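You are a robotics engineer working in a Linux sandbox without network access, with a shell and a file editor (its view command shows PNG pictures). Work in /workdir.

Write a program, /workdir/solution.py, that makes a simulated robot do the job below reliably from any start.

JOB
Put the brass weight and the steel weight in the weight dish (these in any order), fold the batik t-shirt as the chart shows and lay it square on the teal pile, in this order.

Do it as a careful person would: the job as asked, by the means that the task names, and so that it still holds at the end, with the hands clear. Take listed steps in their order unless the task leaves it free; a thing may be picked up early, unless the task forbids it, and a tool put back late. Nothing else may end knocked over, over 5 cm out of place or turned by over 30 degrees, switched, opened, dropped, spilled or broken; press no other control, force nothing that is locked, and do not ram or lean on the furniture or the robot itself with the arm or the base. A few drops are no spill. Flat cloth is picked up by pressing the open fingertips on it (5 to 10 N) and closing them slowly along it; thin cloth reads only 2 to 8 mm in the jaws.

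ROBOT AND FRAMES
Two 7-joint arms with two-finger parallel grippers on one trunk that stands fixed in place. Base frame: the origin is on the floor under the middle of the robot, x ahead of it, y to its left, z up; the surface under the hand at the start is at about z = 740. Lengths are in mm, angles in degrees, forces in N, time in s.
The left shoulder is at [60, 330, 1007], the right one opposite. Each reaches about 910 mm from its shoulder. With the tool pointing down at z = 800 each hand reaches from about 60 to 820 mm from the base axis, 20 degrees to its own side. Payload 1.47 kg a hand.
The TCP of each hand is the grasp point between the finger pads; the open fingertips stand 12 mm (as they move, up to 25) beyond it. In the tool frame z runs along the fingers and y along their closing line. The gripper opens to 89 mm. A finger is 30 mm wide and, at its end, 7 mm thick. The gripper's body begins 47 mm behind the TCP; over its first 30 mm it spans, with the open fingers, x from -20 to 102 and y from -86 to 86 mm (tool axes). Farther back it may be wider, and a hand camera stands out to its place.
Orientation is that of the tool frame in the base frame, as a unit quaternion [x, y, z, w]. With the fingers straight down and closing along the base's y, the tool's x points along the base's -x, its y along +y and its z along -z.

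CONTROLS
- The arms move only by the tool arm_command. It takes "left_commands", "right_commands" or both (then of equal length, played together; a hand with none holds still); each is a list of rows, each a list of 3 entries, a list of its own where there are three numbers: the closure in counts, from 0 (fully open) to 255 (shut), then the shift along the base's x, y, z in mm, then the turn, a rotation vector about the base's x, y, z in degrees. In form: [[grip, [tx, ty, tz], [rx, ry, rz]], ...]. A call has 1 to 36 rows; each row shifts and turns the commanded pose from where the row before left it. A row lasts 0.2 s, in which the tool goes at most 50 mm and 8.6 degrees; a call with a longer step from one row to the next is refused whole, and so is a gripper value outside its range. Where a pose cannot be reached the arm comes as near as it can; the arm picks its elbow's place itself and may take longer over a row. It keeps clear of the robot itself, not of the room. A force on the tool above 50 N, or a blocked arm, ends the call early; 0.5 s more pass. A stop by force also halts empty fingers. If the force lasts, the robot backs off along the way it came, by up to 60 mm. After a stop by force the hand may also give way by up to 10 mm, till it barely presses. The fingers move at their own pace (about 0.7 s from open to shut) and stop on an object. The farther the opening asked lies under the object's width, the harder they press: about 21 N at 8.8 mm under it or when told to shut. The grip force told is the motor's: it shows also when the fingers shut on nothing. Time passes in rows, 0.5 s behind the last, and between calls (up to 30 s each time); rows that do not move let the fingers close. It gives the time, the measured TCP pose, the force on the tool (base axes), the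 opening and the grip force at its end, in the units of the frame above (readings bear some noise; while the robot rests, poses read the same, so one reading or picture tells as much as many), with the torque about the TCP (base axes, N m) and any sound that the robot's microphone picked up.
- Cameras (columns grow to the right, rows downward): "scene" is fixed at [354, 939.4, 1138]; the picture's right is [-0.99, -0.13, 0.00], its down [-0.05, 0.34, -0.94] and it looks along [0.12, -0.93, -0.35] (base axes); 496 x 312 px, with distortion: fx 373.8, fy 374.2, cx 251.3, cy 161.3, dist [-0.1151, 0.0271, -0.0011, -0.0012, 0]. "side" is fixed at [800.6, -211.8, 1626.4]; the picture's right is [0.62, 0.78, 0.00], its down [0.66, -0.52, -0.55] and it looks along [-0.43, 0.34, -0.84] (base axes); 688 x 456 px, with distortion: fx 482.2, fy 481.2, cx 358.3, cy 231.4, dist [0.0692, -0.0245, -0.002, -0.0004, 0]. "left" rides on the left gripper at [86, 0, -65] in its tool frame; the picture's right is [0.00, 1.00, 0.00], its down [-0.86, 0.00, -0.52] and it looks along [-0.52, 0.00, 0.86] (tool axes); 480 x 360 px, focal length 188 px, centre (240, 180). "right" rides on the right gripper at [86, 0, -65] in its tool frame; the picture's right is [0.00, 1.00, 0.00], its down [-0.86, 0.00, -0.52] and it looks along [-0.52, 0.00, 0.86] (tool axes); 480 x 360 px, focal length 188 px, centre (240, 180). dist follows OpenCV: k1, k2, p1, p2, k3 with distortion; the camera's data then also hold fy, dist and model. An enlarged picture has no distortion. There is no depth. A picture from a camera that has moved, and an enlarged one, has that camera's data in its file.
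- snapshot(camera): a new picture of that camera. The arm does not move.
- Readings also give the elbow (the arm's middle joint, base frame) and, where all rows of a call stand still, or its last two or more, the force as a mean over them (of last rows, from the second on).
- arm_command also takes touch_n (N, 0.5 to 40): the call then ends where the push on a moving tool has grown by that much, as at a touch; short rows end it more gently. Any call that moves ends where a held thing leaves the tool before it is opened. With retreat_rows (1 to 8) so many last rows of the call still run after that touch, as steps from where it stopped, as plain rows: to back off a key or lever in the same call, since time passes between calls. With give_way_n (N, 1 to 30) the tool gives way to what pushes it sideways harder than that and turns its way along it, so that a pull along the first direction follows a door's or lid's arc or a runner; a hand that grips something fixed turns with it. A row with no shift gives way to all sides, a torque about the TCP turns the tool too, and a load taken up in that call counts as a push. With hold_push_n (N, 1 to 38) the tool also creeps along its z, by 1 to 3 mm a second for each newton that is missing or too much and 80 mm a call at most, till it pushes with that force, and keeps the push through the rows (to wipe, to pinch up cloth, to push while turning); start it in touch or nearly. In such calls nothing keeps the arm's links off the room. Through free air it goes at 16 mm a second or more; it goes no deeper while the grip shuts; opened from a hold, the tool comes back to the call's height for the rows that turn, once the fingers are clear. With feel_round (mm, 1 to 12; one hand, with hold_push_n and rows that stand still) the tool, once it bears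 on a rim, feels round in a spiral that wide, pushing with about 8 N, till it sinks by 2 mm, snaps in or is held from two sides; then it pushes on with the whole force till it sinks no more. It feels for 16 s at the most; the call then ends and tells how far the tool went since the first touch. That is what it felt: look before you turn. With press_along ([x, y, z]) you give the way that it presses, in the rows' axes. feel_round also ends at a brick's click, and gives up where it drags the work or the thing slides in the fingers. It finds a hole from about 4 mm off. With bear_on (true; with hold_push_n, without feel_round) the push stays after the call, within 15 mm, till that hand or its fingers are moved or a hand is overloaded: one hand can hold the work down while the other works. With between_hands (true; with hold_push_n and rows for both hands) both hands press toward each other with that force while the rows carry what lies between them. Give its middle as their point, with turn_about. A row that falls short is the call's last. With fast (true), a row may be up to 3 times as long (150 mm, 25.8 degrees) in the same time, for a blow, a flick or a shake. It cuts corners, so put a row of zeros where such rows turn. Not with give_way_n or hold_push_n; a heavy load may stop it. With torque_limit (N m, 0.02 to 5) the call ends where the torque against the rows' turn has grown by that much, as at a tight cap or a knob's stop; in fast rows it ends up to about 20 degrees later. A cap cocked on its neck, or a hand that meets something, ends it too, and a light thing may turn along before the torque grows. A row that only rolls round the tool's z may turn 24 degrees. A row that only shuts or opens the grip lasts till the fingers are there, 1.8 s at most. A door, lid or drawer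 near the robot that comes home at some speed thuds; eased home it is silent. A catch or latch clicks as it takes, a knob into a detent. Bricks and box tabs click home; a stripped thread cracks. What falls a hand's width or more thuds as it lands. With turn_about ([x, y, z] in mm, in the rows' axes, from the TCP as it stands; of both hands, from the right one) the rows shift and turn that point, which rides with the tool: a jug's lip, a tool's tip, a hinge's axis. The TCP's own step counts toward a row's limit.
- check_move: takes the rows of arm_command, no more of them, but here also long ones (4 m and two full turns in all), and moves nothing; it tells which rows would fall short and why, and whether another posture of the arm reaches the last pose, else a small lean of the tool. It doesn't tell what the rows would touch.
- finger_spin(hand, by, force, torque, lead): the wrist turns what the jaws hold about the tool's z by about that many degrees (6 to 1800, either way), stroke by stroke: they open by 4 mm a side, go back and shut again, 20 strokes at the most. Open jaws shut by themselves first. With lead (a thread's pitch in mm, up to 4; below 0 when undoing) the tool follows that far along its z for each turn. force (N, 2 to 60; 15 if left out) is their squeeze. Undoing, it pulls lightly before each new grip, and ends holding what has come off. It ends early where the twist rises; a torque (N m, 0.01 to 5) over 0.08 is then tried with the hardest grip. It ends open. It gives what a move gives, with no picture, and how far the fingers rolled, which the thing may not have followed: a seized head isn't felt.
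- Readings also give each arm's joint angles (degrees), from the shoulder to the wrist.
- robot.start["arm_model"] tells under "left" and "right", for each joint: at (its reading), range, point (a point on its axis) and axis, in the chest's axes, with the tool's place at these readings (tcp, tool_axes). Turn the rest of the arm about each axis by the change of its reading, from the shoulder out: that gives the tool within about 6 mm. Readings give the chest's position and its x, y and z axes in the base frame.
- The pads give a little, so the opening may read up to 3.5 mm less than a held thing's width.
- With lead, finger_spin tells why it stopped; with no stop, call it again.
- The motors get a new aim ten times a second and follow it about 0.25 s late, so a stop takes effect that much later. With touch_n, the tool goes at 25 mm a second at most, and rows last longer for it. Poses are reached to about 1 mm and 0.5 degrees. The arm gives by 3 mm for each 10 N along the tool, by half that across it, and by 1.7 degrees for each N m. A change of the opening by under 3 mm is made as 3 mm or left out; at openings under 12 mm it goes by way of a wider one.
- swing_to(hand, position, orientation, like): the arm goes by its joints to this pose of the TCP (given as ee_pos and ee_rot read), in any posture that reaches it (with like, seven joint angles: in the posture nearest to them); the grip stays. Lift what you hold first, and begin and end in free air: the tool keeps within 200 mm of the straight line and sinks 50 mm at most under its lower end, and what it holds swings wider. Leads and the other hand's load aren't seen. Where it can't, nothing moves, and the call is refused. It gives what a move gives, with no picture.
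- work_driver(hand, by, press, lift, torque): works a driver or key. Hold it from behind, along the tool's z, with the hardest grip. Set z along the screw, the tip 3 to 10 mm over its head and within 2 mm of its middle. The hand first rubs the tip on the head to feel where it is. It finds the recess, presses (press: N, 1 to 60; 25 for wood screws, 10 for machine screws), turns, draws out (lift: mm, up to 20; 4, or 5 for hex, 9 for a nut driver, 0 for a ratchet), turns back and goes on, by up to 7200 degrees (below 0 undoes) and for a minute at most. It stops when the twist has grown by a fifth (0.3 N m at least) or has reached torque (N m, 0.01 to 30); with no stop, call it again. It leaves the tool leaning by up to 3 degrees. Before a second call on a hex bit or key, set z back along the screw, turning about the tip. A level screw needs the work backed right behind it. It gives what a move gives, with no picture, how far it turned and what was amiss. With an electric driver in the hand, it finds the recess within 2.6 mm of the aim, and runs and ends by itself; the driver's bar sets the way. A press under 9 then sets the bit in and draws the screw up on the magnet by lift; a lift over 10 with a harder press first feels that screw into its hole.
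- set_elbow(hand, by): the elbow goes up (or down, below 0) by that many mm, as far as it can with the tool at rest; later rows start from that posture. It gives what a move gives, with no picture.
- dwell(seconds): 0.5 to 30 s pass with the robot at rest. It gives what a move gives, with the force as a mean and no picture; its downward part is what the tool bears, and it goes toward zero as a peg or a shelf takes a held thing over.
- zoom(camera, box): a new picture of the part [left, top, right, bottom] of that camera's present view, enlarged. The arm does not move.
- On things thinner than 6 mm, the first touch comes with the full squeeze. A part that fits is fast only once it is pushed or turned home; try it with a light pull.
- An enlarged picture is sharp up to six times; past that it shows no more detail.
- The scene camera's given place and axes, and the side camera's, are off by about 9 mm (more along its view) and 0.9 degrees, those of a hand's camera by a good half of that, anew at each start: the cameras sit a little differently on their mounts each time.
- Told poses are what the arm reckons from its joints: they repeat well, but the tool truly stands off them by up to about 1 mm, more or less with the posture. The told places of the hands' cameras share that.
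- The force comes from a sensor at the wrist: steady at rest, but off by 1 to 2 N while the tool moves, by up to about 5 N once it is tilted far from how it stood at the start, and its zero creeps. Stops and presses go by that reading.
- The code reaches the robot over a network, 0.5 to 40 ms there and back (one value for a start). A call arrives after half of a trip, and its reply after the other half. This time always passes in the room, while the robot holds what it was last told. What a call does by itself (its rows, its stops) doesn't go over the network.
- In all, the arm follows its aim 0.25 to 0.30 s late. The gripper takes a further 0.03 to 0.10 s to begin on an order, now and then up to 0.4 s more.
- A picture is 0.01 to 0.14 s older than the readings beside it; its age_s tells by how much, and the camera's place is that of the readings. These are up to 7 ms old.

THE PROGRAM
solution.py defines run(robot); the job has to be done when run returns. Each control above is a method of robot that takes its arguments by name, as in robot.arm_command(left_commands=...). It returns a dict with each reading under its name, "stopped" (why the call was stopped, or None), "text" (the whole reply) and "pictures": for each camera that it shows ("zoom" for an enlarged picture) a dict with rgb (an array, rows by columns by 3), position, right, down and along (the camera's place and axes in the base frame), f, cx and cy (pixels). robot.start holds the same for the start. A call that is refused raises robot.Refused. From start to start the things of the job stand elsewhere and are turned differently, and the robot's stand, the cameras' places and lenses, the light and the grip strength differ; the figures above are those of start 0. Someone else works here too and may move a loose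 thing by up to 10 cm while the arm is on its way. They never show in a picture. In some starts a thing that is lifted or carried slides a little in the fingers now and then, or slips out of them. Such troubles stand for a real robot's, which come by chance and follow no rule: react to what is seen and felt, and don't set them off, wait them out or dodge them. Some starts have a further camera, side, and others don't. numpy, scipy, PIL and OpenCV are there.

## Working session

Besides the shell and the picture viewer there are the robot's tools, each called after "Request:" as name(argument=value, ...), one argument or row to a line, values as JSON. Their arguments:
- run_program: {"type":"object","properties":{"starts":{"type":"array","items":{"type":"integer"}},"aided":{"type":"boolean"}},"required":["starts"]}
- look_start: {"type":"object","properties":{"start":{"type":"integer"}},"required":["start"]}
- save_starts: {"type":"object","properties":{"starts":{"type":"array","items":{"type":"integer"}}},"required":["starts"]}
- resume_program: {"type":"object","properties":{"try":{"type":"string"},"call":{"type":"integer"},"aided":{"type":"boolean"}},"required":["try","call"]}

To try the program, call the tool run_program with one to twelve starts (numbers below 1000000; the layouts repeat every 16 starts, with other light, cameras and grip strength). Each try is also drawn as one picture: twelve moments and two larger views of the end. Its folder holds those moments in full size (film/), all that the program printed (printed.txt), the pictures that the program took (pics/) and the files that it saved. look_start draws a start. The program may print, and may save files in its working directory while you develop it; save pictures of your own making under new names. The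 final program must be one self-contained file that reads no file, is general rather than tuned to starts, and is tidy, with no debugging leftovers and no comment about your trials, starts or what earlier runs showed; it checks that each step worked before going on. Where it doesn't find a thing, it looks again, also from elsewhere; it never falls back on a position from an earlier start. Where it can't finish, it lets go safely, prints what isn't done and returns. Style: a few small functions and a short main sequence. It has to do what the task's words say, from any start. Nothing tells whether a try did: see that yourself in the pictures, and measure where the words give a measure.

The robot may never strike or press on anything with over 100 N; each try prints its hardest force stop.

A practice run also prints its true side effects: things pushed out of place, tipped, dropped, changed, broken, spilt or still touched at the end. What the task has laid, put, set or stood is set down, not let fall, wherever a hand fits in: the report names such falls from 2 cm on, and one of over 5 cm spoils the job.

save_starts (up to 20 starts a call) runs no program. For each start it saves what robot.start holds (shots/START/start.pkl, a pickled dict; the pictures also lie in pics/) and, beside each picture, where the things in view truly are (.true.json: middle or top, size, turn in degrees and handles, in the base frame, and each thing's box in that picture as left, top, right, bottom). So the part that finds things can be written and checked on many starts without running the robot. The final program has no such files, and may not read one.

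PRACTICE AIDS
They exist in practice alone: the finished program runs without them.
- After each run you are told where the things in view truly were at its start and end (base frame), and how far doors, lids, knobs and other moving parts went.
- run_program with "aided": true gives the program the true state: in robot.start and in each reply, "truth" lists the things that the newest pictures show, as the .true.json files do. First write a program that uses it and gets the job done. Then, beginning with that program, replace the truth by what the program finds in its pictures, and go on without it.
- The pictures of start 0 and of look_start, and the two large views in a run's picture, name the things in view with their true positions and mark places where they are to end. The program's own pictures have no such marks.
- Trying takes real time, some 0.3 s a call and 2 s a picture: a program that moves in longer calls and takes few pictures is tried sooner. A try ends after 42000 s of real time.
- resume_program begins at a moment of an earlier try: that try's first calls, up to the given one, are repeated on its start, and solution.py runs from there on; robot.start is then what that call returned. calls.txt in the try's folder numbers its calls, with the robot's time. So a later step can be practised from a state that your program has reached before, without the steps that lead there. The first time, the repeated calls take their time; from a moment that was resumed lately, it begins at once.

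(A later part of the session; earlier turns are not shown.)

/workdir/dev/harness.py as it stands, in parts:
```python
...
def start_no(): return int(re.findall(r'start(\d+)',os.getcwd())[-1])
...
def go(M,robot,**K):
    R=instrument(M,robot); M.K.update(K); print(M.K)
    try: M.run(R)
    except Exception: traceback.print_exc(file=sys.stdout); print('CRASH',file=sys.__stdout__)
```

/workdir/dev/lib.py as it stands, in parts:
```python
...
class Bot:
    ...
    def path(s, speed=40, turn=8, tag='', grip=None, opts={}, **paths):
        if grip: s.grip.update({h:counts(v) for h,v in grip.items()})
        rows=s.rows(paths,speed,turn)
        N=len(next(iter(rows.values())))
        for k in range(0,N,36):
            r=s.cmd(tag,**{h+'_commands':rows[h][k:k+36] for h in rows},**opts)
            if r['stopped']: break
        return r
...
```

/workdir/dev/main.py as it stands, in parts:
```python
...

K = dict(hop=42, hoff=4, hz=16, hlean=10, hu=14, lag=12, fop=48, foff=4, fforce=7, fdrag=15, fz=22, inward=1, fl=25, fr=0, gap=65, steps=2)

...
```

```bash
cd /workdir; for k in 0 16 32 48 64 80 96 112; do echo "== $k"; head -1 runs/012_start$k/log.txt; grep -E "SHORT|refused|CASE|Traceback|Failed|Error" runs/012_start$k/log.txt | sed -E 's/\| l \[.*SHORT (.....)/SHORT \1/' | cut -c1-260; done
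```

```text
== 0
{'hop': 42, 'hoff': 4, 'hz': 16, 'hlean': 0, 'hu': 14, 'lag': 12, 'fop': 48, 'foff': 4, 'fforce': 7, 'fdrag': 15, 'fz': 22, 'inward': 1, 'fl': 25, 'fr': 0, 'gap': 65, 'steps': 2}
CASE 405 20 (420, -280, -5)
[fold_hem] t=25 real=106  SHORT left  row 5 (row 5: the arm would meet the other arm; short by 13.0 mm and 0.0 degrees)
[fold_hem/release] t=28 real=117  SHORT left  row 4 (row 4: the arm would meet the other arm; short by 12.0 mm and 0.0 degrees)
CASE 405 -130 (471, -280, -12)
[fold_hem/pinch] t=67 real=295  SHORT left  row 2 (row 2: the arm would meet the other arm; short by 10.0 mm and 0.0 degrees)
[fold_hem] t=70 real=308  SHORT left  row 1 (row 1: the arm would meet the other arm; short by 16.0 mm and 0.0 degrees)
[fold_hem] t=72 real=317  SHORT left  row 7 (row 7: the arm would meet the other arm; short by 13.0 mm and 0.0 degrees)
[fold_hem/release] t=74 real=327  SHORT left  row 4 (row 4: the arm would meet the other arm; short by 12.0 mm and 0.0 degrees)
CASE 485 -30 (490, -280, 14)
[fold_hem/pinch] t=114 real=501  SHORT left  row 2 (row 2: the arm would meet the other arm; short by 5.0 mm and 0.0 degrees)
[fold_hem] t=118 real=519  SHORT left  row 1 (row 1: the arm would meet the other arm; short by 15.0 mm and 0.0 degrees)
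[fold_hem] t=121 real=533  SHORT left  row 5 (row 5: the arm would meet the other arm; short by 15.0 mm and 0.0 degrees)
[fold_hem/release] t=123 real=545  SHORT left  row 4 (row 4: the arm would meet the other arm; short by 12.0 mm and 0.0 degrees)
== 16
{'hop': 42, 'hoff': 4, 'hz': 16, 'hlean': 10, 'hu': 14, 'lag': 12, 'fop': 48, 'foff': 4, 'fforce': 7, 'fdrag': 15, 'fz': 22, 'inward': 1, 'fl': 20, 'fr': 0, 'gap': 65, 'steps': 2}
CASE 405 20 (420, -280, -5)
CASE 405 -130 (471, -280, -12)
CASE 485 -30 (490, -280, 14)
[fold_hem/pinch] t=126 real=513  SHORT left  row 2 (row 2: the arm would meet the other arm; short by 6.0 mm and 0.0 degrees)
== 32
{'hop': 42, 'hoff': 4, 'hz': 16, 'hlean': 15, 'hu': 14, 'lag': 12, 'fop': 48, 'foff': 4, 'fforce': 7, 'fdrag': 15, 'fz': 22, 'inward': 1, 'fl': 30, 'fr': 0, 'gap': 65, 'steps': 2}
CASE 405 20 (420, -280, -5)
CASE 405 -130 (471, -280, -12)
CASE 485 -30 (490, -280, 14)
[fold_hem/pinch] t=126 real=537  SHORT left  row 2 (row 2: the arm would meet the other arm; short by 5.0 mm and 0.0 degrees)
== 48
{'hop': 42, 'hoff': 4, 'hz': 16, 'hlean': 0, 'hu': 14, 'lag': 12, 'fop': 48, 'foff': 4, 'fforce': 7, 'fdrag': 15, 'fz': 22, 'inward': 1, 'fl': 15, 'fr': 10, 'gap': 70, 'steps': 2}
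CASE 405 20 (420, -280, -5)
[fold_hem] t=28 real=111  SHORT left  row 10 (row 10: the arm would meet the other arm; short by 14.0 mm and 0.0 degrees)
[fold_hem/release] t=30 real=121  SHORT left  row 3 (row 3: the arm would meet the other arm; short by 12.0 mm and 0.0 degrees)
CASE 405 -130 (471, -280, -12)
[fold_hem] t=77 real=315  SHORT left  row 5 (row 5: the arm would meet the other arm; short by 13.0 mm and 0.0 degrees)
[fold_hem] t=80 real=333  SHORT left  row 13 (row 13: the arm would meet the other arm; short by 13.0 mm and 0.0 degrees)
[fold_hem/release] t=82 real=345  SHORT left  row 3 (row 3: the arm would meet the other arm; short by 12.0 mm and 0.0 degrees)
CASE 485 -30 (490, -280, 14)
[fold_hem] t=129 real=544  SHORT left  row 7 (row 7: the arm would meet the other arm; short by 14.0 mm and 0.0 degrees)
[fold_hem/release] t=133 real=559  SHORT left  row 4 (row 4: the arm would meet the other arm; short by 14.0 mm and 0.0 degrees)
== 64
{'hop': 42, 'hoff': 4, 'hz': 16, 'hlean': 5, 'hu': 14, 'lag': 12, 'fop': 48, 'foff': 4, 'fforce': 7, 'fdrag': 15, 'fz': 22, 'inward': 1, 'fl': 20, 'fr': 10, 'gap': 65, 'steps': 2}
CASE 405 20 (420, -280, -5)
[fold_hem] t=27 real=116  SHORT left  row 14 (row 14: the arm would meet the other arm; short by 4.0 mm and 0.0 degrees)
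[fold_hem/release] t=29 real=125  SHORT left  row 1 (row 1: the arm would meet the other arm; short by 12.0 mm and 0.0 degrees)
CASE 405 -130 (471, -280, -12)
[fold_hem/release] t=84 real=370  SHORT left  row 2 (row 2: the arm would meet the other arm; short by 4.0 mm and 0.0 degrees)
refused it found no way there; nothing moved
CASE 485 -30 (490, -280, 14)
[fold_hem/pinch] t=128 real=553  SHORT left  row 2 (row 2: the arm would meet the other arm; short by 5.0 mm and 0.0 degrees)
[fold_hem] t=131 real=566  SHORT left  row 2 (row 2: the arm would meet the other arm; short by 4.0 mm and 0.0 degrees)
[fold_hem] t=135 real=583  SHORT left  row 13 (row 13: the arm would meet the other arm; short by 13.0 mm and 0.0 degrees)
[fold_hem/release] t=137 real=592  SHORT left  row 3 (row 3: the arm would meet the other arm; short by 13.0 mm and 0.0 degrees)
== 80
{'hop': 42, 'hoff': 4, 'hz': 16, 'hlean': 10, 'hu': 14, 'lag': 12, 'fop': 48, 'foff': 4, 'fforce': 7, 'fdrag': 15, 'fz': 22, 'inward': 0, 'fl': 10, 'fr': 0, 'gap': 65, 'steps': 2}
CASE 405 20 (420, -280, -5)
[lay_on_pile] t=49 real=208  SHORT left  row 11 (row 11: joint 7 at its end (1 is at the shoulder); short by 19.0 mm and 6.0 degrees)
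[lay_on_pile] t=51 real=215  SHORT left  row 1 (row 1: joint 7 at its end (1 is at the shoulder); short by 21.0 mm and 7.0 degrees)
[lay_on_pile] t=52 real=222  SHORT left  row 3 (row 3: joint 7 at its end (1 is at the shoulder); short by 20.0 mm and 3.0 degrees)
CASE 405 -130 (471, -280, -12)
[lay_on_pile] t=102 real=437  SHORT left  row 11 (row 11: joint 7 at its end (1 is at the shoulder); short by 5.0 mm and 2.0 degrees)
[lay_on_pile] t=103 real=442  SHORT left  row 1 (row 1: joint 7 at its end (1 is at the shoulder); short by 17.0 mm and 5.0 degrees)
[lay_on_pile] t=104 real=447  SHORT left  row 1 (row 1: joint 7 at its end (1 is at the shoulder); short by 14.0 mm and 3.0 degrees)
[lay_on_pile/release] t=105 real=456  SHORT left  row 1 (row 1: joint 7 at its end (1 is at the shoulder); short by 9.0 mm and 1.0 degrees)
CASE 485 -30 (490, -280, 14)
[fold_hem/pinch] t=119 real=511  SHORT left  row 2 (row 2: the arm would meet the other arm; short by 6.0 mm and 0.0 degrees)
[lay_on_pile] t=151 real=642  SHORT left  row 10 (row 10: joint 7 at its end (1 is at the shoulder); short by 15.0 mm and 5.0 degrees)
[lay_on_pile] t=152 real=647  SHORT left  row 1 (row 1: joint 7 at its end (1 is at the shoulder); short by 19.0 mm and 5.0 degrees)
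== 96
{'hop': 42, 'hoff': 4, 'hz': 16, 'hlean': 5, 'hu': 14, 'lag': 12, 'fop': 48, 'foff': 4, 'fforce': 7, 'fdrag': 15, 'fz': 22, 'inward': 1, 'fl': 20, 'fr': 0, 'gap': 70, 'steps': 2}
CASE 405 20 (420, -280, -5)
CASE 405 -130 (471, -280, -12)
CASE 485 -30 (490, -280, 14)
refused it found no way there; nothing moved
== 112
{'hop': 42, 'hoff': 4, 'hz': 16, 'hlean': 20, 'hu': 14, 'lag': 12, 'fop': 48, 'foff': 4, 'fforce': 7, 'fdrag': 15, 'fz': 22, 'inward': 0, 'fl': 25, 'fr': 0, 'gap': 65, 'steps': 2}
CASE 405 20 (420, -280, -5)
[lay_on_pile] t=50 real=213  SHORT left  row 11 (row 11: joint 7 at its end (1 is at the shoulder); short by 4.0 mm and 1.0 degrees)
[lay_on_pile] t=51 real=221  SHORT left  row 1 (row 1: joint 7 at its end (1 is at the shoulder); short by 14.0 mm and 4.0 degrees)
[lay_on_pile] t=54 real=233  SHORT left  row 4 (row 4: joint 7 at its end (1 is at the shoulder); short by 19.0 mm and 2.0 degrees)
CASE 405 -130 (471, -280, -12)
[lay_on_pile] t=108 real=486  SHORT left  row 11 (row 11: joint 7 at its end (1 is at the shoulder); short by 4.0 mm and 1.0 degrees)
[lay_on_pile] t=110 real=494  SHORT left  row 1 (row 1: joint 7 at its end (1 is at the shoulder); short by 16.0 mm and 5.0 degrees)
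[lay_on_pile] t=110 real=498  SHORT left  row 1 (row 1: joint 7 at its end (1 is at the shoulder); short by 17.0 mm and 3.0 degrees)
[lay_on_pile/release] t=112 real=508  SHORT left  row 1 (row 1: joint 7 at its end (1 is at the shoulder); short by 8.0 mm and 1.0 degrees)
CASE 485 -30 (490, -280, 14)
[fold_hem/pinch] t=126 real=559  SHORT left  row 2 (row 2: the arm would meet the other arm; short by 4.0 mm and 0.0 degrees)
[lay_on_pile] t=157 real=690  SHORT left  row 10 (row 10: joint 7 at its end (1 is at the shoulder); short by 15.0 mm and 5.0 degrees)
[lay_on_pile] t=158 real=693  SHORT left  row 1 (row 1: joint 7 at its end (1 is at the shoulder); short by 18.0 mm and 5.0 degrees)
```

```bash
cd /workdir; for k in 1 9 13 4; do echo "== $k"; grep -E "SEEN|GOAL|SHORT|refused" runs/012_start$k/log.txt | cut -c1-260; done
```

```text
== 1
SEEN 14.5 [ 516.2 -589.7] [([514.0, -592.0, 771.0], 14.0), ([524.0, -579.0, 750.0], 11.0)]
GOAL [ 516.2 -514.7] 10.149999999999999
SEEN 14.5 [ 508.1 -514.9] [([506.0, -516.0, 771.0], 13.0), ([516.0, -509.0, 750.0], 12.0)]
SEEN 15.0 [ 519.1 -586.9] [([517.0, -588.0, 771.0], 14.0), ([528.0, -582.0, 750.0], 12.0)]
== 9
SEEN 7.5 [ 483.3 -558.7] [([479.0, -557.0, 771.0], 8.0), ([491.0, -547.0, 750.0], 5.0)]
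GOAL [ 483.3 -483.7] 5.25
SEEN 7.75 [ 480.2 -485.5] [([476.0, -484.0, 771.0], 7.0), ([487.0, -478.0, 750.0], 7.0)]
SEEN 5.75 [ 483.2 -559.5] [([480.0, -558.0, 771.0], 5.0), ([491.0, -554.0, 750.0], 5.0)]
== 13
SEEN 29.25 [ 554.2 -533. ] [([561.0, -534.0, 771.0], 29.0), ([567.0, -530.0, 750.0], 26.0)]
GOAL [ 554.2 -458. ] 20.474999999999998
SEEN 24.0 [ 542.9 -456.2] [([550.0, -458.0, 771.0], 23.0), ([557.0, -456.0, 750.0], 22.0)]
SEEN 29.5 [ 557.8 -521.2] [([566.0, -522.0, 771.0], 29.0), ([572.0, -518.0, 750.0], 29.0)]
== 4
SEEN -22.5 [ 352.9 -588.5] [([358.0, -591.0, 771.0], -23.0), ([367.0, -586.0, 750.0], -26.0)]
GOAL [ 352.9 -513.5] -15.749999999999998
SEEN -13.0 [ 353.8 -514.5] [([359.0, -516.0, 771.0], -14.0), ([369.0, -522.0, 750.0], -15.0)]
SEEN -19.75 [ 348.9 -583.7] [([354.0, -586.0, 771.0], -21.0), ([364.0, -589.0, 750.0], -21.0)]
```

```bash
cd /workdir; cat dev/exp011.py | head -40; for k in 37 33 36; do echo "== $k"; grep -E "pinch\]|release\]|^strip|^packet|^half|left the tool" runs/011_start$k/log.txt | cut -c1-230; done; grep -l "left the tool" runs/*/log.txt; tail -3 runs/011_start37/log.txt | cut -c1-200; ls *.png dev/*.png /tmp/*.png 2>/dev/null | tail -30
```

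```text
import sys; sys.path.insert(0,'/workdir/dev')
import harness, main
V={48:{},38:dict(hop=44,fop=60,foff=4),36:dict(near='left',hlean=20,fop=60),34:dict(hop=32,hoff=-9,fop=30),
   37:dict(hz=16,foff=0,fdrag=0),39:dict(hz=28,fz=32),40:dict(hop=44,hz=16,fop=70,fforce=10),
   41:dict(near='left',hlean=20,hop=38,foff=4,fforce=10),42:dict(hop=38,hoff=0,fop=50,foff=-20,farc=25),
   45:dict(hop=32,hoff=-9,hz=16,fop=36,foff=4,fdrag=30),47:dict(hop=38,fop=50,foff=-4,fz=16),33:dict(hop=44,hoff=-9,fop=80,foff=6)}
def run(robot):
    harness.go(main,robot,**V[harness.start_no()])
== 37
[turn_face_down/pinch] t=124 real=395  | l [242.4  60.6 856.2 180.    0.1   0.1] Fz0.2 o=88.8 | r [ 400.8  -30.6 1109.5  179.7   14.7   -0. ] Fz0.3 o=88.8
[turn_face_down/pinch] t=126 real=402  | l [242.4  60.7 856.1 180.    0.1   0. ] Fz0.0 o=88.8 | r [641.8  60.3 861.  179.9  19.8  -0.1] Fz0.3 o=88.8
[turn_face_down/pinch] t=128 real=442  | l [242.4  61.5 745.8 180.   -0.3   0.2] Fz0.1 o=32.1 | r [641.1  61.9 752.2 180.5  20.3   0.2] Fz0.2 o=32.4
[turn_face_down/pinch] t=136 real=939  | l [243.8  60.  742.2 180.1   0.1  -0.1] Fz7.1 o=3.9 | r [643.1  62.7 747.5 180.3  20.5   0.2] Fz7.0 o=3.6
[turn_face_down/release] t=151 real=2183  | l [273.4 170.9 832.7  90.   -0.1  -0.1] Fz-0.2 o=21.6 | r [ 273.6 -228.   837.8   89.9    0.1  -19.8] Fz-0.3 o=21.6
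half -90.0 [299.1 188.9] 257.7777777777778 [  1.2 255.6] 342.0 325.9597736625514 444.85277777777776
[fold_side/fold/pinch] t=158 real=2215  | l [545.3 168.5 855.1  89.8  -0.2   0. ] Fz-0.1 o=21.6 | r [ 419.1  -28.5 1060.2  180.    15.4    0. ] Fz0.2 o=88.8
[fold_side/fold/pinch] t=161 real=2225  | l [545.7 168.8 855.6  90.   -0.2   0. ] Fz0.2 o=21.6 | r [ 631.9 -136.   855.    90.2    0.1   -0.1] Fz0.1 o=88.8
[fold_side/fold/pinch] t=162 real=2242  | l [546.5 168.6 747.2  90.   -0.2   0. ] Fz0.3 o=29.7 | r [ 632.5 -137.7  747.3   90.2    0.1   -0.1] Fz0.2 o=29.7
[fold_side/fold/pinch] t=170 real=2674  | l [547.2 168.2 742.4  89.8   0.2  -0.2] Fz6.6 o=8.1 | r [ 633.  -136.5  742.3   89.7    0.2    0.4] Fz7.2 o=2.4
[fold_side/fold/release] t=177 real=2995  | l [413.7 168.8 833.7  89.8  -0.   -0.2] Fz0.2 o=21.6 | r [ 329.4 -136.7  833.1   89.8   -0.1   -0.1] Fz0.2 o=22.5
strip -90.5 [409.4 196.7] [np.float64(191.0), np.float64(188.0), np.float64(186.0), np.float64(187.0), np.float64(188.0)] -2.436776616923737 449.358144482243
[fold_hem/fold/pinch] t=184 real=3024  | l [474.1 179.2 859.1 179.4  -0.1   0. ] Fz0.0 o=21.6 | r [344.6 -32.2 960.4 180.   14.9   0. ] Fz0.2 o=88.8
[fold_hem/fold/pinch] t=188 real=3042  | l [474.3 179.5 859.5 179.5  -0.   -0.2] Fz0.0 o=21.6 | r [343.  136.7 881.5 320.5   2.9  -0.3] Fz0.3 o=88.8 SHORT right row 20 (row 20: the arm would meet the other arm; short by 4.0 mm and
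[fold_hem/fold/pinch] t=192 real=3080  | l [473.5 180.1 750.2 179.4  -0.2   0.3] Fz0.3 o=29.7 | r [344.9 181.9 749.5 359.4   0.    0.2] Fz0.4 o=30.0
[fold_hem/fold/pinch] t=200 real=3580  | l [475.9 177.8 744.2 179.5   0.2  -0.1] Fz6.9 o=3.9 | r [345.5 182.4 745.5 359.3   0.1   0.5] Fz7.0 o=2.7
[fold_hem/fold/release] t=209 real=4770  | l [ 471.4 -236.4  835.6  179.4    0.1    0.2] Fz-0.3 o=21.9 | r [ 338.  -235.7  833.5  359.9   -0.2   -0.1] Fz0.3 o=21.9
packet -90.5 [ 404.  -121.9] [212.4 189.8] 227.31592312857615
[lay_on_pile/pinch] t=225 real=4866  | l [339.8 480.1 959.8 180.    0.    0.1] Fz0.2 o=21.9 | r [405.2 -37.2 874.1 179.3  -0.   -0.1] Fz0.4 o=88.8
[lay_on_pile/pinch] t=226 real=4894  | l [339.8 480.2 959.8 180.1  -0.    0.2] Fz0.2 o=21.9 | r [404.4 -37.7 763.8 179.8   0.    0. ] Fz0.5 o=43.5
[lay_on_pile/pinch] t=236 real=5723  | l [339.7 480.1 959.9 180.1  -0.    0.1] Fz0.0 o=21.9 | r [404.7 -36.9 745.9 179.8   0.    0.3] Fz6.9 o=6.9
[lay_on_pile/release] t=249 real=6509  | l [339.8 480.1 959.8 180.1  -0.    0.1] Fz0.3 o=21.9 | r [ 285.5 -485.1  886.6  113.3   -0.1    0.1] Fz0.2 o=21.6
== 33
[turn_face_down/pinch] t=130 real=455  | l [341.9 -39.7 856.  180.2  -0.    0.2] Fz-0.1 o=88.7 | r [ 500.2 -129.5 1110.1  180.2   15.1    0.1] Fz0.2 o=88.7
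[turn_face_down/pinch] t=133 real=463  | l [341.9 -39.7 856.1 180.2  -0.    0.2] Fz-0.1 o=88.7 | r [742.6 -39.8 860.5 179.9  20.1   0.1] Fz0.0 o=88.7
[turn_face_down/pinch] t=134 real=510  | l [341.2 -41.1 746.1 179.8  -0.1  -0.2] Fz0.2 o=31.9 | r [743.4 -41.3 753.  179.9  19.9   0.1] Fz-0.1 o=31.9
[turn_face_down/pinch] t=138 real=768  | l [343.  -42.7 742.3 179.8   0.1  -0.5] Fz6.9 o=4.1 | r [744.8 -39.9 746.4 179.9  20.1   0.1] Fz6.4 o=3.5
[turn_face_down/release] t=154 real=2086  | l [303.   70.6 832.7  89.7  -0.2   0. ] Fz-0.2 o=22.3 | r [ 303.5 -330.9  836.8   90.1    0.2  -19.7] Fz0.1 o=22.3
half -88.25 [322.2  83.2] 251.11953780885932 [  2.4 249.7] 336.81626633424287 327.807816448952 443.5370873507854
[fold_side/fold/pinch] t=162 real=2121  | l [562.7  72.2 857.2  91.6   0.2   0. ] Fz0.2 o=22.3 | r [ 449.7 -129.8 1060.5  179.8   15.1    0.2] Fz0.0 o=88.7
[fold_side/fold/pinch] t=164 real=2128  | l [562.9  72.1 856.7  91.6   0.2   0.1] Fz0.1 o=22.3 | r [ 658.8 -234.4  856.    91.6   -0.2   -0.2] Fz0.4 o=88.7
[fold_side/fold/pinch] t=166 real=2163  | l [563.   68.3 746.1  91.6  -0.2  -0.2] Fz0.0 o=30.4 | r [ 658.8 -234.8  746.2   91.7    0.2    0. ] Fz0.2 o=29.9
[fold_side/fold/pinch] t=174 real=2616  | l [563.7  67.5 741.7  91.9  -0.2  -0. ] Fz6.9 o=4.1 | r [ 660.4 -234.3  741.5   91.8    0.6    0.1] Fz6.8 o=2.3
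[fold_side/fold/release] t=180 real=2926  | l [442.7  67.3 832.5  91.9   0.   -0.2] Fz-0.4 o=22.0 | r [ 367.5 -243.4  832.8   91.8   -0.2    0.2] Fz-0.1 o=22.0
strip -87.0 [424.5  94.8] [np.float64(184.0), np.float64(185.0), np.float64(185.0), np.float64(186.0), np.float64(188.0)] -2.5891695126457535 446.8103360513767
[fold_hem/fold/pinch] t=188 real=2961  | l [491.5  63.  860.5 183.   -0.    0.1] Fz0.1 o=22.0 | r [ 374.8 -133.1  960.3  180.    15.4    0.1] Fz0.2 o=88.7
[fold_hem/fold/pinch] t=193 real=2982  | l [491.4  62.9 860.4 183.   -0.    0.1] Fz0.2 o=22.0 | r [362.5  36.2 870.2 343.6   1.8  -0.1] Fz0.3 o=88.7 SHORT right row 23 (row 23: the arm would meet the other arm; short by 6.0 mm and
[fold_hem/fold/pinch] t=195 real=3001  | l [491.9  62.3 749.9 183.   -0.1  -0. ] Fz0.2 o=44.1 | r [361.3  56.6 750.8 363.   -0.2  -0.1] Fz0.1 o=44.1
[fold_hem/fold/pinch] t=203 real=3543  | l [492.2  61.3 744.6 182.9   0.5  -0.3] Fz7.2 o=8.7 | r [362.6  58.5 744.9 362.7  -0.    0.5] Fz6.6 o=7.2
[fold_hem/fold/release] t=211 real=4748  | l [ 507.9 -274.1  760.5  183.2    3.5   -5. ] Fz0.3 o=22.0 | r [ 378.5 -289.8  760.3  363.1    0.3   -0.2] Fz0.5 o=22.0 SHORT left  row 2 (row 2: the arm is stretched; short by 8.0 mm and
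packet -87.0 [ 440.  -238.3] [207.5 188.9] 220.73569777716926
[lay_on_pile/pinch] t=226 real=5279  | l [340.3 480.2 959.4 180.1  -0.    0.1] Fz-0.1 o=22.0 | r [ 436.8 -167.9  874.1  183.1    0.1    0. ] Fz0.0 o=88.4
[lay_on_pile/pinch] t=227 real=5284  | l [340.4 480.  959.4 180.1  -0.    0.1] Fz0.0 o=22.0 | r [ 436.1 -168.   764.   183.1    0.    -0.1] Fz0.1 o=79.5
[lay_on_pile/pinch] t=231 real=5587  | l [340.3 480.  959.5 180.1  -0.    0.1] Fz0.1 o=22.0 | r [ 437.6 -168.3  748.2  182.7    0.    -0.1] Fz6.6 o=7.2
[lay_on_pile/release] t=247 real=6594  | l [340.4 479.9 959.5 180.1  -0.    0.1] Fz0.0 o=22.0 | r [ 378.6 -625.4  886.5  104.2    0.     0. ] Fz0.0 o=21.5
== 36
[turn_face_down/pinch] t=124 real=431  | l [244.2 -40.  856.2 180.    0.2   0.1] Fz-0.1 o=89.0 | r [ 402.3 -132.1 1109.6  179.7   15.1   -0.3] Fz0.3 o=89.0
[turn_face_down/pinch] t=127 real=442  | l [244.  -39.  856.1 180.    0.2   0.1] Fz-0.1 o=89.0 | r [642.5 -42.3 862.6 179.8  20.   -0. ] Fz0.3 o=89.0
[turn_face_down/pinch] t=129 real=465  | l [243.5 -39.6 746.4 179.5  -0.2  -0.3] Fz0.3 o=32.0 | r [642.8 -40.8 750.3 179.7  20.   -0.1] Fz0.4 o=31.7
[turn_face_down/pinch] t=132 real=685  | l [244.5 -42.  742.4 179.5  -0.2  -0.3] Fz7.0 o=4.5 | r [644.  -39.6 745.8 179.5  20.    0. ] Fz7.0 o=3.2
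[turn_face_down/release] t=148 real=2125  | l [274.   70.4 831.2  90.   -0.2   0.1] Fz-0.3 o=21.8 | r [ 272.7 -328.6  837.2   90.     0.1  -20. ] Fz0.4 o=22.4
half -90.5 [303.5  86.1] 255.49831364535265 [  0.8 253.1] 341.0337567130542 323.60831668353035 443.87380930228977
[fold_side/fold/pinch] t=156 real=2157  | l [548.1  65.4 856.5  89.7  -0.2   0.1] Fz0.0 o=21.8 | r [ 419.8 -129.7 1060.2  180.    15.3    0. ] Fz0.5 o=89.0
[fold_side/fold/pinch] t=158 real=2166  | l [548.   64.9 856.4  89.7  -0.2   0.1] Fz0.0 o=21.8 | r [ 630.8 -240.4  855.7   89.6   -0.1    0.2] Fz0.3 o=89.0
[fold_side/fold/pinch] t=160 real=2216  | l [547.6  63.1 745.9  89.2   0.    0. ] Fz-0.1 o=29.4 | r [ 631.2 -240.5  746.8   89.5    0.1   -0.6] Fz0.8 o=30.1
[fold_side/fold/pinch] t=168 real=2634  | l [549.7  61.4 741.9  89.5   0.6  -0.4] Fz7.4 o=2.6 | r [ 631.8 -239.6  740.9   89.7    0.3   -0.3] Fz6.9 o=1.9
[fold_side/fold/release] t=175 real=2971  | l [419.3  65.3 833.4  89.1  -0.1  -0.1] Fz-0.2 o=22.4 | r [ 332.3 -237.   833.    89.5   -0.1    0.1] Fz0.5 o=22.1
strip -90.5 [410.8  93.8] [np.float64(188.0), np.float64(187.0), np.float64(185.0), np.float64(185.0), np.float64(183.0)] -2.910577971960663 447.3844002426098
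[fold_hem/fold/pinch] t=183 real=3002  | l [345.3  79.3 860.   -0.3   0.2   0.1] Fz-0.1 o=22.4 | r [ 347.3 -134.3  960.6  180.1   15.1    0.2] Fz0.2 o=89.0
[fold_hem/fold/pinch] t=186 real=3015  | l [345.6  80.1 859.9  -0.2   0.1  -0. ] Fz0.0 o=22.4 | r [476.   79.6 859.2 179.5  -0.1  -0.1] Fz0.4 o=89.0
[fold_hem/fold/pinch] t=187 real=3037  | l [345.3  79.8 749.7  -0.8  -0.2  -0.2] Fz-0.3 o=30.4 | r [475.5  80.  750.2 179.4   0.1   0.3] Fz0.8 o=30.1
[fold_hem/fold/pinch] t=195 real=3488  | l [347.2  77.4 743.9  -1.    0.3  -0.3] Fz6.9 o=4.5 | r [478.1  79.6 743.5 179.1   0.5   0.2] Fz7.0 o=2.9
[fold_hem/fold/release] t=204 real=4569  | l [ 341.3 -336.5  842.2   -0.6   19.6   -0.1] Fz-0.1 o=22.1 | r [ 472.  -337.1  842.4  179.7   -0.1   -0.1] Fz0.2 o=22.1
packet -87.0 [ 409.3 -240.5] [210.2 185.4] 222.70091506634236
[lay_on_pile/pinch] t=216 real=4644  | l [340.7 479.7 960.3 179.8  -0.   -0.1] Fz0.0 o=21.8 | r [ 405.9 -173.8  873.7  182.7   -0.1   -0.1] Fz0.4 o=89.0
[lay_on_pile/pinch] t=217 real=4678  | l [340.8 479.5 960.3 179.8  -0.   -0.1] Fz-0.1 o=21.8 | r [ 405.6 -174.3  764.6  183.3   -0.1   -0.1] Fz0.4 o=59.5
[lay_on_pile/pinch] t=225 real=5621  | l [340.7 479.6 960.3 179.8  -0.   -0.1] Fz0.0 o=21.8 | r [ 407.3 -173.4  746.9  183.4    0.2    0. ] Fz7.2 o=6.1
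[lay_on_pile/release] t=241 real=6536  | l [340.8 479.5 960.3 179.8  -0.   -0.1] Fz0.0 o=21.8 | r [ 230.4 -537.6  886.1   67.4   -0.1   -0.1] Fz0.4 o=22.1
runs/008_start160/log.txt
runs/009_start112/log.txt
[lay_on_pile/release] t=249 real=6509  | l [339.8 480.1 959.8 180.1  -0.    0.1] Fz0.3 o=21.9 | r [ 285.5 -485.1  886.6  113.3   -0.1    0.1] Fz0.2 o=21.6
[find/look_at/look] t=252 real=6520  | l [339.8 480.1 959.8 180.    0.    0.1] Fz0.4 o=21.9 | r [ 352.4 -431.9 1019.5  179.9   15.1   -0.1] Fz0.4 o=88.5
done 23.25 [ 412.1 -432.8] [239.7 167.3]
/tmp/a.png
/tmp/b.png
```

```bash
cd /workdir; grep -B6 -A3 "left the tool" runs/008_start160/log.txt | cut -c1-260; echo; grep -B6 -A3 "left the tool" runs/009_start112/log.txt | cut -c1-260; cat runs/011_start37/printed.txt | cut -c1-600 | head -20; ls runs/011_start37; nproc
```

```text
[swing] t=3.7 real=12  | l [380.  330.2 980.1 180.1   0.2   0. ] F[-0.2  0.2 -0.3] o=88.9 | r [ 455.9  -80.1 1012.4  360.1    0.     0. ] F[-0.1  0.  -0.3] o=88.9
[ -0.  -30.9  -0.  139.1   0.   71.8   0. ] 2.792437665870275e-12 [0.5, -31.1, -0.4, 139.3, -0.3, 71.6, 0.3]
[swing] t=7.3 real=23  | l [380.  330.2 980.3 180.    0.2   0. ] F[-0.1  0.1 -0.1] o=88.9 | r [ 379.6 -329.8  979.5  180.     0.    -0.1] F[-0.3  0.2 -0.3] o=88.9
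[  0.  -30.9  -0.  139.2   0.   71.8   0. ] 1.998594298313183e-12 [-0.2, -31.0, 0.3, 139.3, 0.0, 71.7, 0.0]
[] t=9.2 real=31  | l [389.7 249.1 754.2 180.1  -0.2   0.1] F[ 0.   0.2 -0.1] o=44.6 | r [ 379.8 -329.6  979.6  180.2    0.1   -0.1] F[-0.1  0.4  0. ] o=88.9
[grip] t=10.4 real=36  | l [389.7 249.2 754.6 180.1  -0.1  -0. ] F[ 0.8 -0.2  0.2] o=20.5 | r [ 379.8 -329.6  979.6  180.2    0.    -0.1] F[ 0.   0.  -0.1] o=88.9
[] t=11.9 real=43 stopped in row 6 (left hand): the held thing left the tool; the comman | l [389.6 250.2 824.8 180.1  -0.1   0.1] F[-0.4  0.3 -0.6] o=0.0 | r [ 379.9 -329.6  979.6  180.2    0.    -0.1] F[-0.2  0.3 -0.2] o=88.9
[] t=13.3 real=48  | l [389.3 246.7 754.8 180.1  -0.1  -0.1] F[0.  0.  0.1] o=44.3 | r [ 379.7 -329.7  979.5  180.2    0.    -0.1] F[-0.3 -0.3 -0.3] o=88.9
[grip] t=14.4 real=53  | l [389.  246.8 754.6 180.   -0.1   0. ] F[-0.3  0.  -0.2] o=20.5 | r [ 379.8 -329.6  979.6  180.2    0.    -0.1] F[-0.3 -0.1 -0.1] o=88.9
[] t=16.1 real=61  | l [388.8 247.4 830.8 180.1   0.    0. ] F[-0.1  0.1 -2.1] o=20.5 | r [ 379.9 -329.6  979.6  180.2    0.    -0.1] F[ 0.1 -0.2 -0.3] o=88.9

[] t=29.8 real=133  | l [329.8 480.3 949.7 179.9   0.1  -0.3] F[ 0.2  0.  -0.1] o=32.6 | r [ 329.9 -519.7  950.2  140.     0.1    0.2] F[-0.2 -0.1  0. ] o=88.8
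{'op': 24, 'lean0': 20, 'keep': 1, 'drag': 25, 'lean': 35, 'zr': 10, 'sweep': 0, 'op2': 30, 'off2': 4, 'lean2': 25, 'z2': 14, 'sw2': 0, 'arc': 0.8, 'kind': 'along', 'step': 11}
[] t=35.2 real=200  | l [242.4 109.3 747.2 180.    0.2   0.2] F[0.2 0.3 0. ] o=24.4 | r [645.8 110.  751.7 180.   20.1  -0.3] F[-0.2  0.3  0. ] o=24.1
[pinch] t=43.0 real=734  | l [243.4 108.  742.2 180.    0.3  -0.1] F[ 1.  -0.5  5.9] o=1.1 | r [647.3 110.6 746.3 179.9  20.4  -0.4] F[-1.2 -1.8  7.6] o=4.1
[] t=49.4 real=1043  | l [ 613.7  223.8 1083.4   90.4    0.1    0.4] F[ 0.1 -0.2 -0.1] o=0.0 | r [ 613.  -182.1 1083.1   89.9    1.1  -19.6] F[-0.3  0.2 -0.4] o=3.7
[] t=52.6 real=1156  | l [485.3 221.6 949.5  89.6  17.8   0.2] F[-0.1  0.4 -0.1] o=0.0 | r [ 484.6 -181.5  956.7   90.1   17.4  -19.8] F[-0.3  0.  -0.4] o=3.7
[] t=55.9 real=1277 stopped in row 9 (left hand): the held thing left the tool; the comman | l [353.3 221.1 831.5  90.   30.4  -0.3] F[0.8 0.7 0.2] o=0.0 | r [ 353.7 -181.4  837.    90.3   30.5  -19.8] F[ 0.3 -0.1  0. ] o=3.7
[grip] t=57.6 real=1327  | l [353.4 221.4 832.   89.9  30.3  -0.4] F[ 0.1  0.6 -0.2] o=21.8 | r [ 353.4 -181.9  836.    90.3   30.5  -19.8] F[-0.1 -0.3  0.1] o=21.5
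[] t=58.6 real=1334  | l [333.7 220.9 820.1  89.8  31.1  -0.3] F[ 0.3  0.6 -0.2] o=21.8 | r [ 313.  -181.2  814.7   89.9   31.7  -20. ] F[ 0.4 -0.2 -0.2] o=21.5 left  row 2 (row 2: joint 4 at its end (1 is at the shoulder); short by 23.0 mm and 1.0 degrees)
[] t=62.1 real=1349  | l [379.8 420.1 950.8 180.2   0.2   0.1] F[0.2 0.2 0.2] o=21.8 | r [ 474.4  -20.5 1019.8  180.5   -0.1    0.3] F[-0.1  0.1 -0.2] o=88.8
calls.txt
film
film.png
log.txt
pics
printed.txt
rec.pkl
solution.py
2
```

```bash
cd /workdir; sed -i "s/fl=25, fr=0, gap=65/fl=20, fr=0, gap=69/" dev/main.py; cp dev/main.py dev/main013.py
cat > solution.py <<'E'
import sys; sys.path.insert(0,'/workdir/dev')
import harness, main013 as main
V={49:dict(hop=42,hz=16,fop=48,fz=16,fdrag=15),
   50:dict(hop=42,hz=13,fop=40,fz=16,fdrag=15),
   51:dict(hop=30,hz=16,fop=48,fz=12,fdrag=15),
   52:dict(hop=34,hz=16,fop=56,fz=16,fdrag=15),
   53:dict(hop=42,hz=16,fop=40,fz=22,fdrag=15),
   54:dict(hop=36,hz=13,fop=48,fz=16,fdrag=28),
   55:dict(hop=30,hz=16,fop=34,fz=14,fdrag=5),
   57:dict(hop=38,hz=16,fop=48,fz=22,fdrag=28),
   58:dict(hop=42,hz=19,fop=40,fz=12,fdrag=28),
   60:dict(hop=30,hz=16,fop=56,fz=22,fdrag=5),
   61:dict(hop=38,hz=14,fop=44,fz=18,fdrag=15,foff=8),
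   63:dict(hop=38,hz=16,fop=44,fz=18,fdrag=15,foff=0)}
def run(robot):
    harness.go(main,robot,**V[harness.start_no()])
E
python -c "import sys; sys.path.insert(0,'dev'); import main013"
```

```text
(no output)
```

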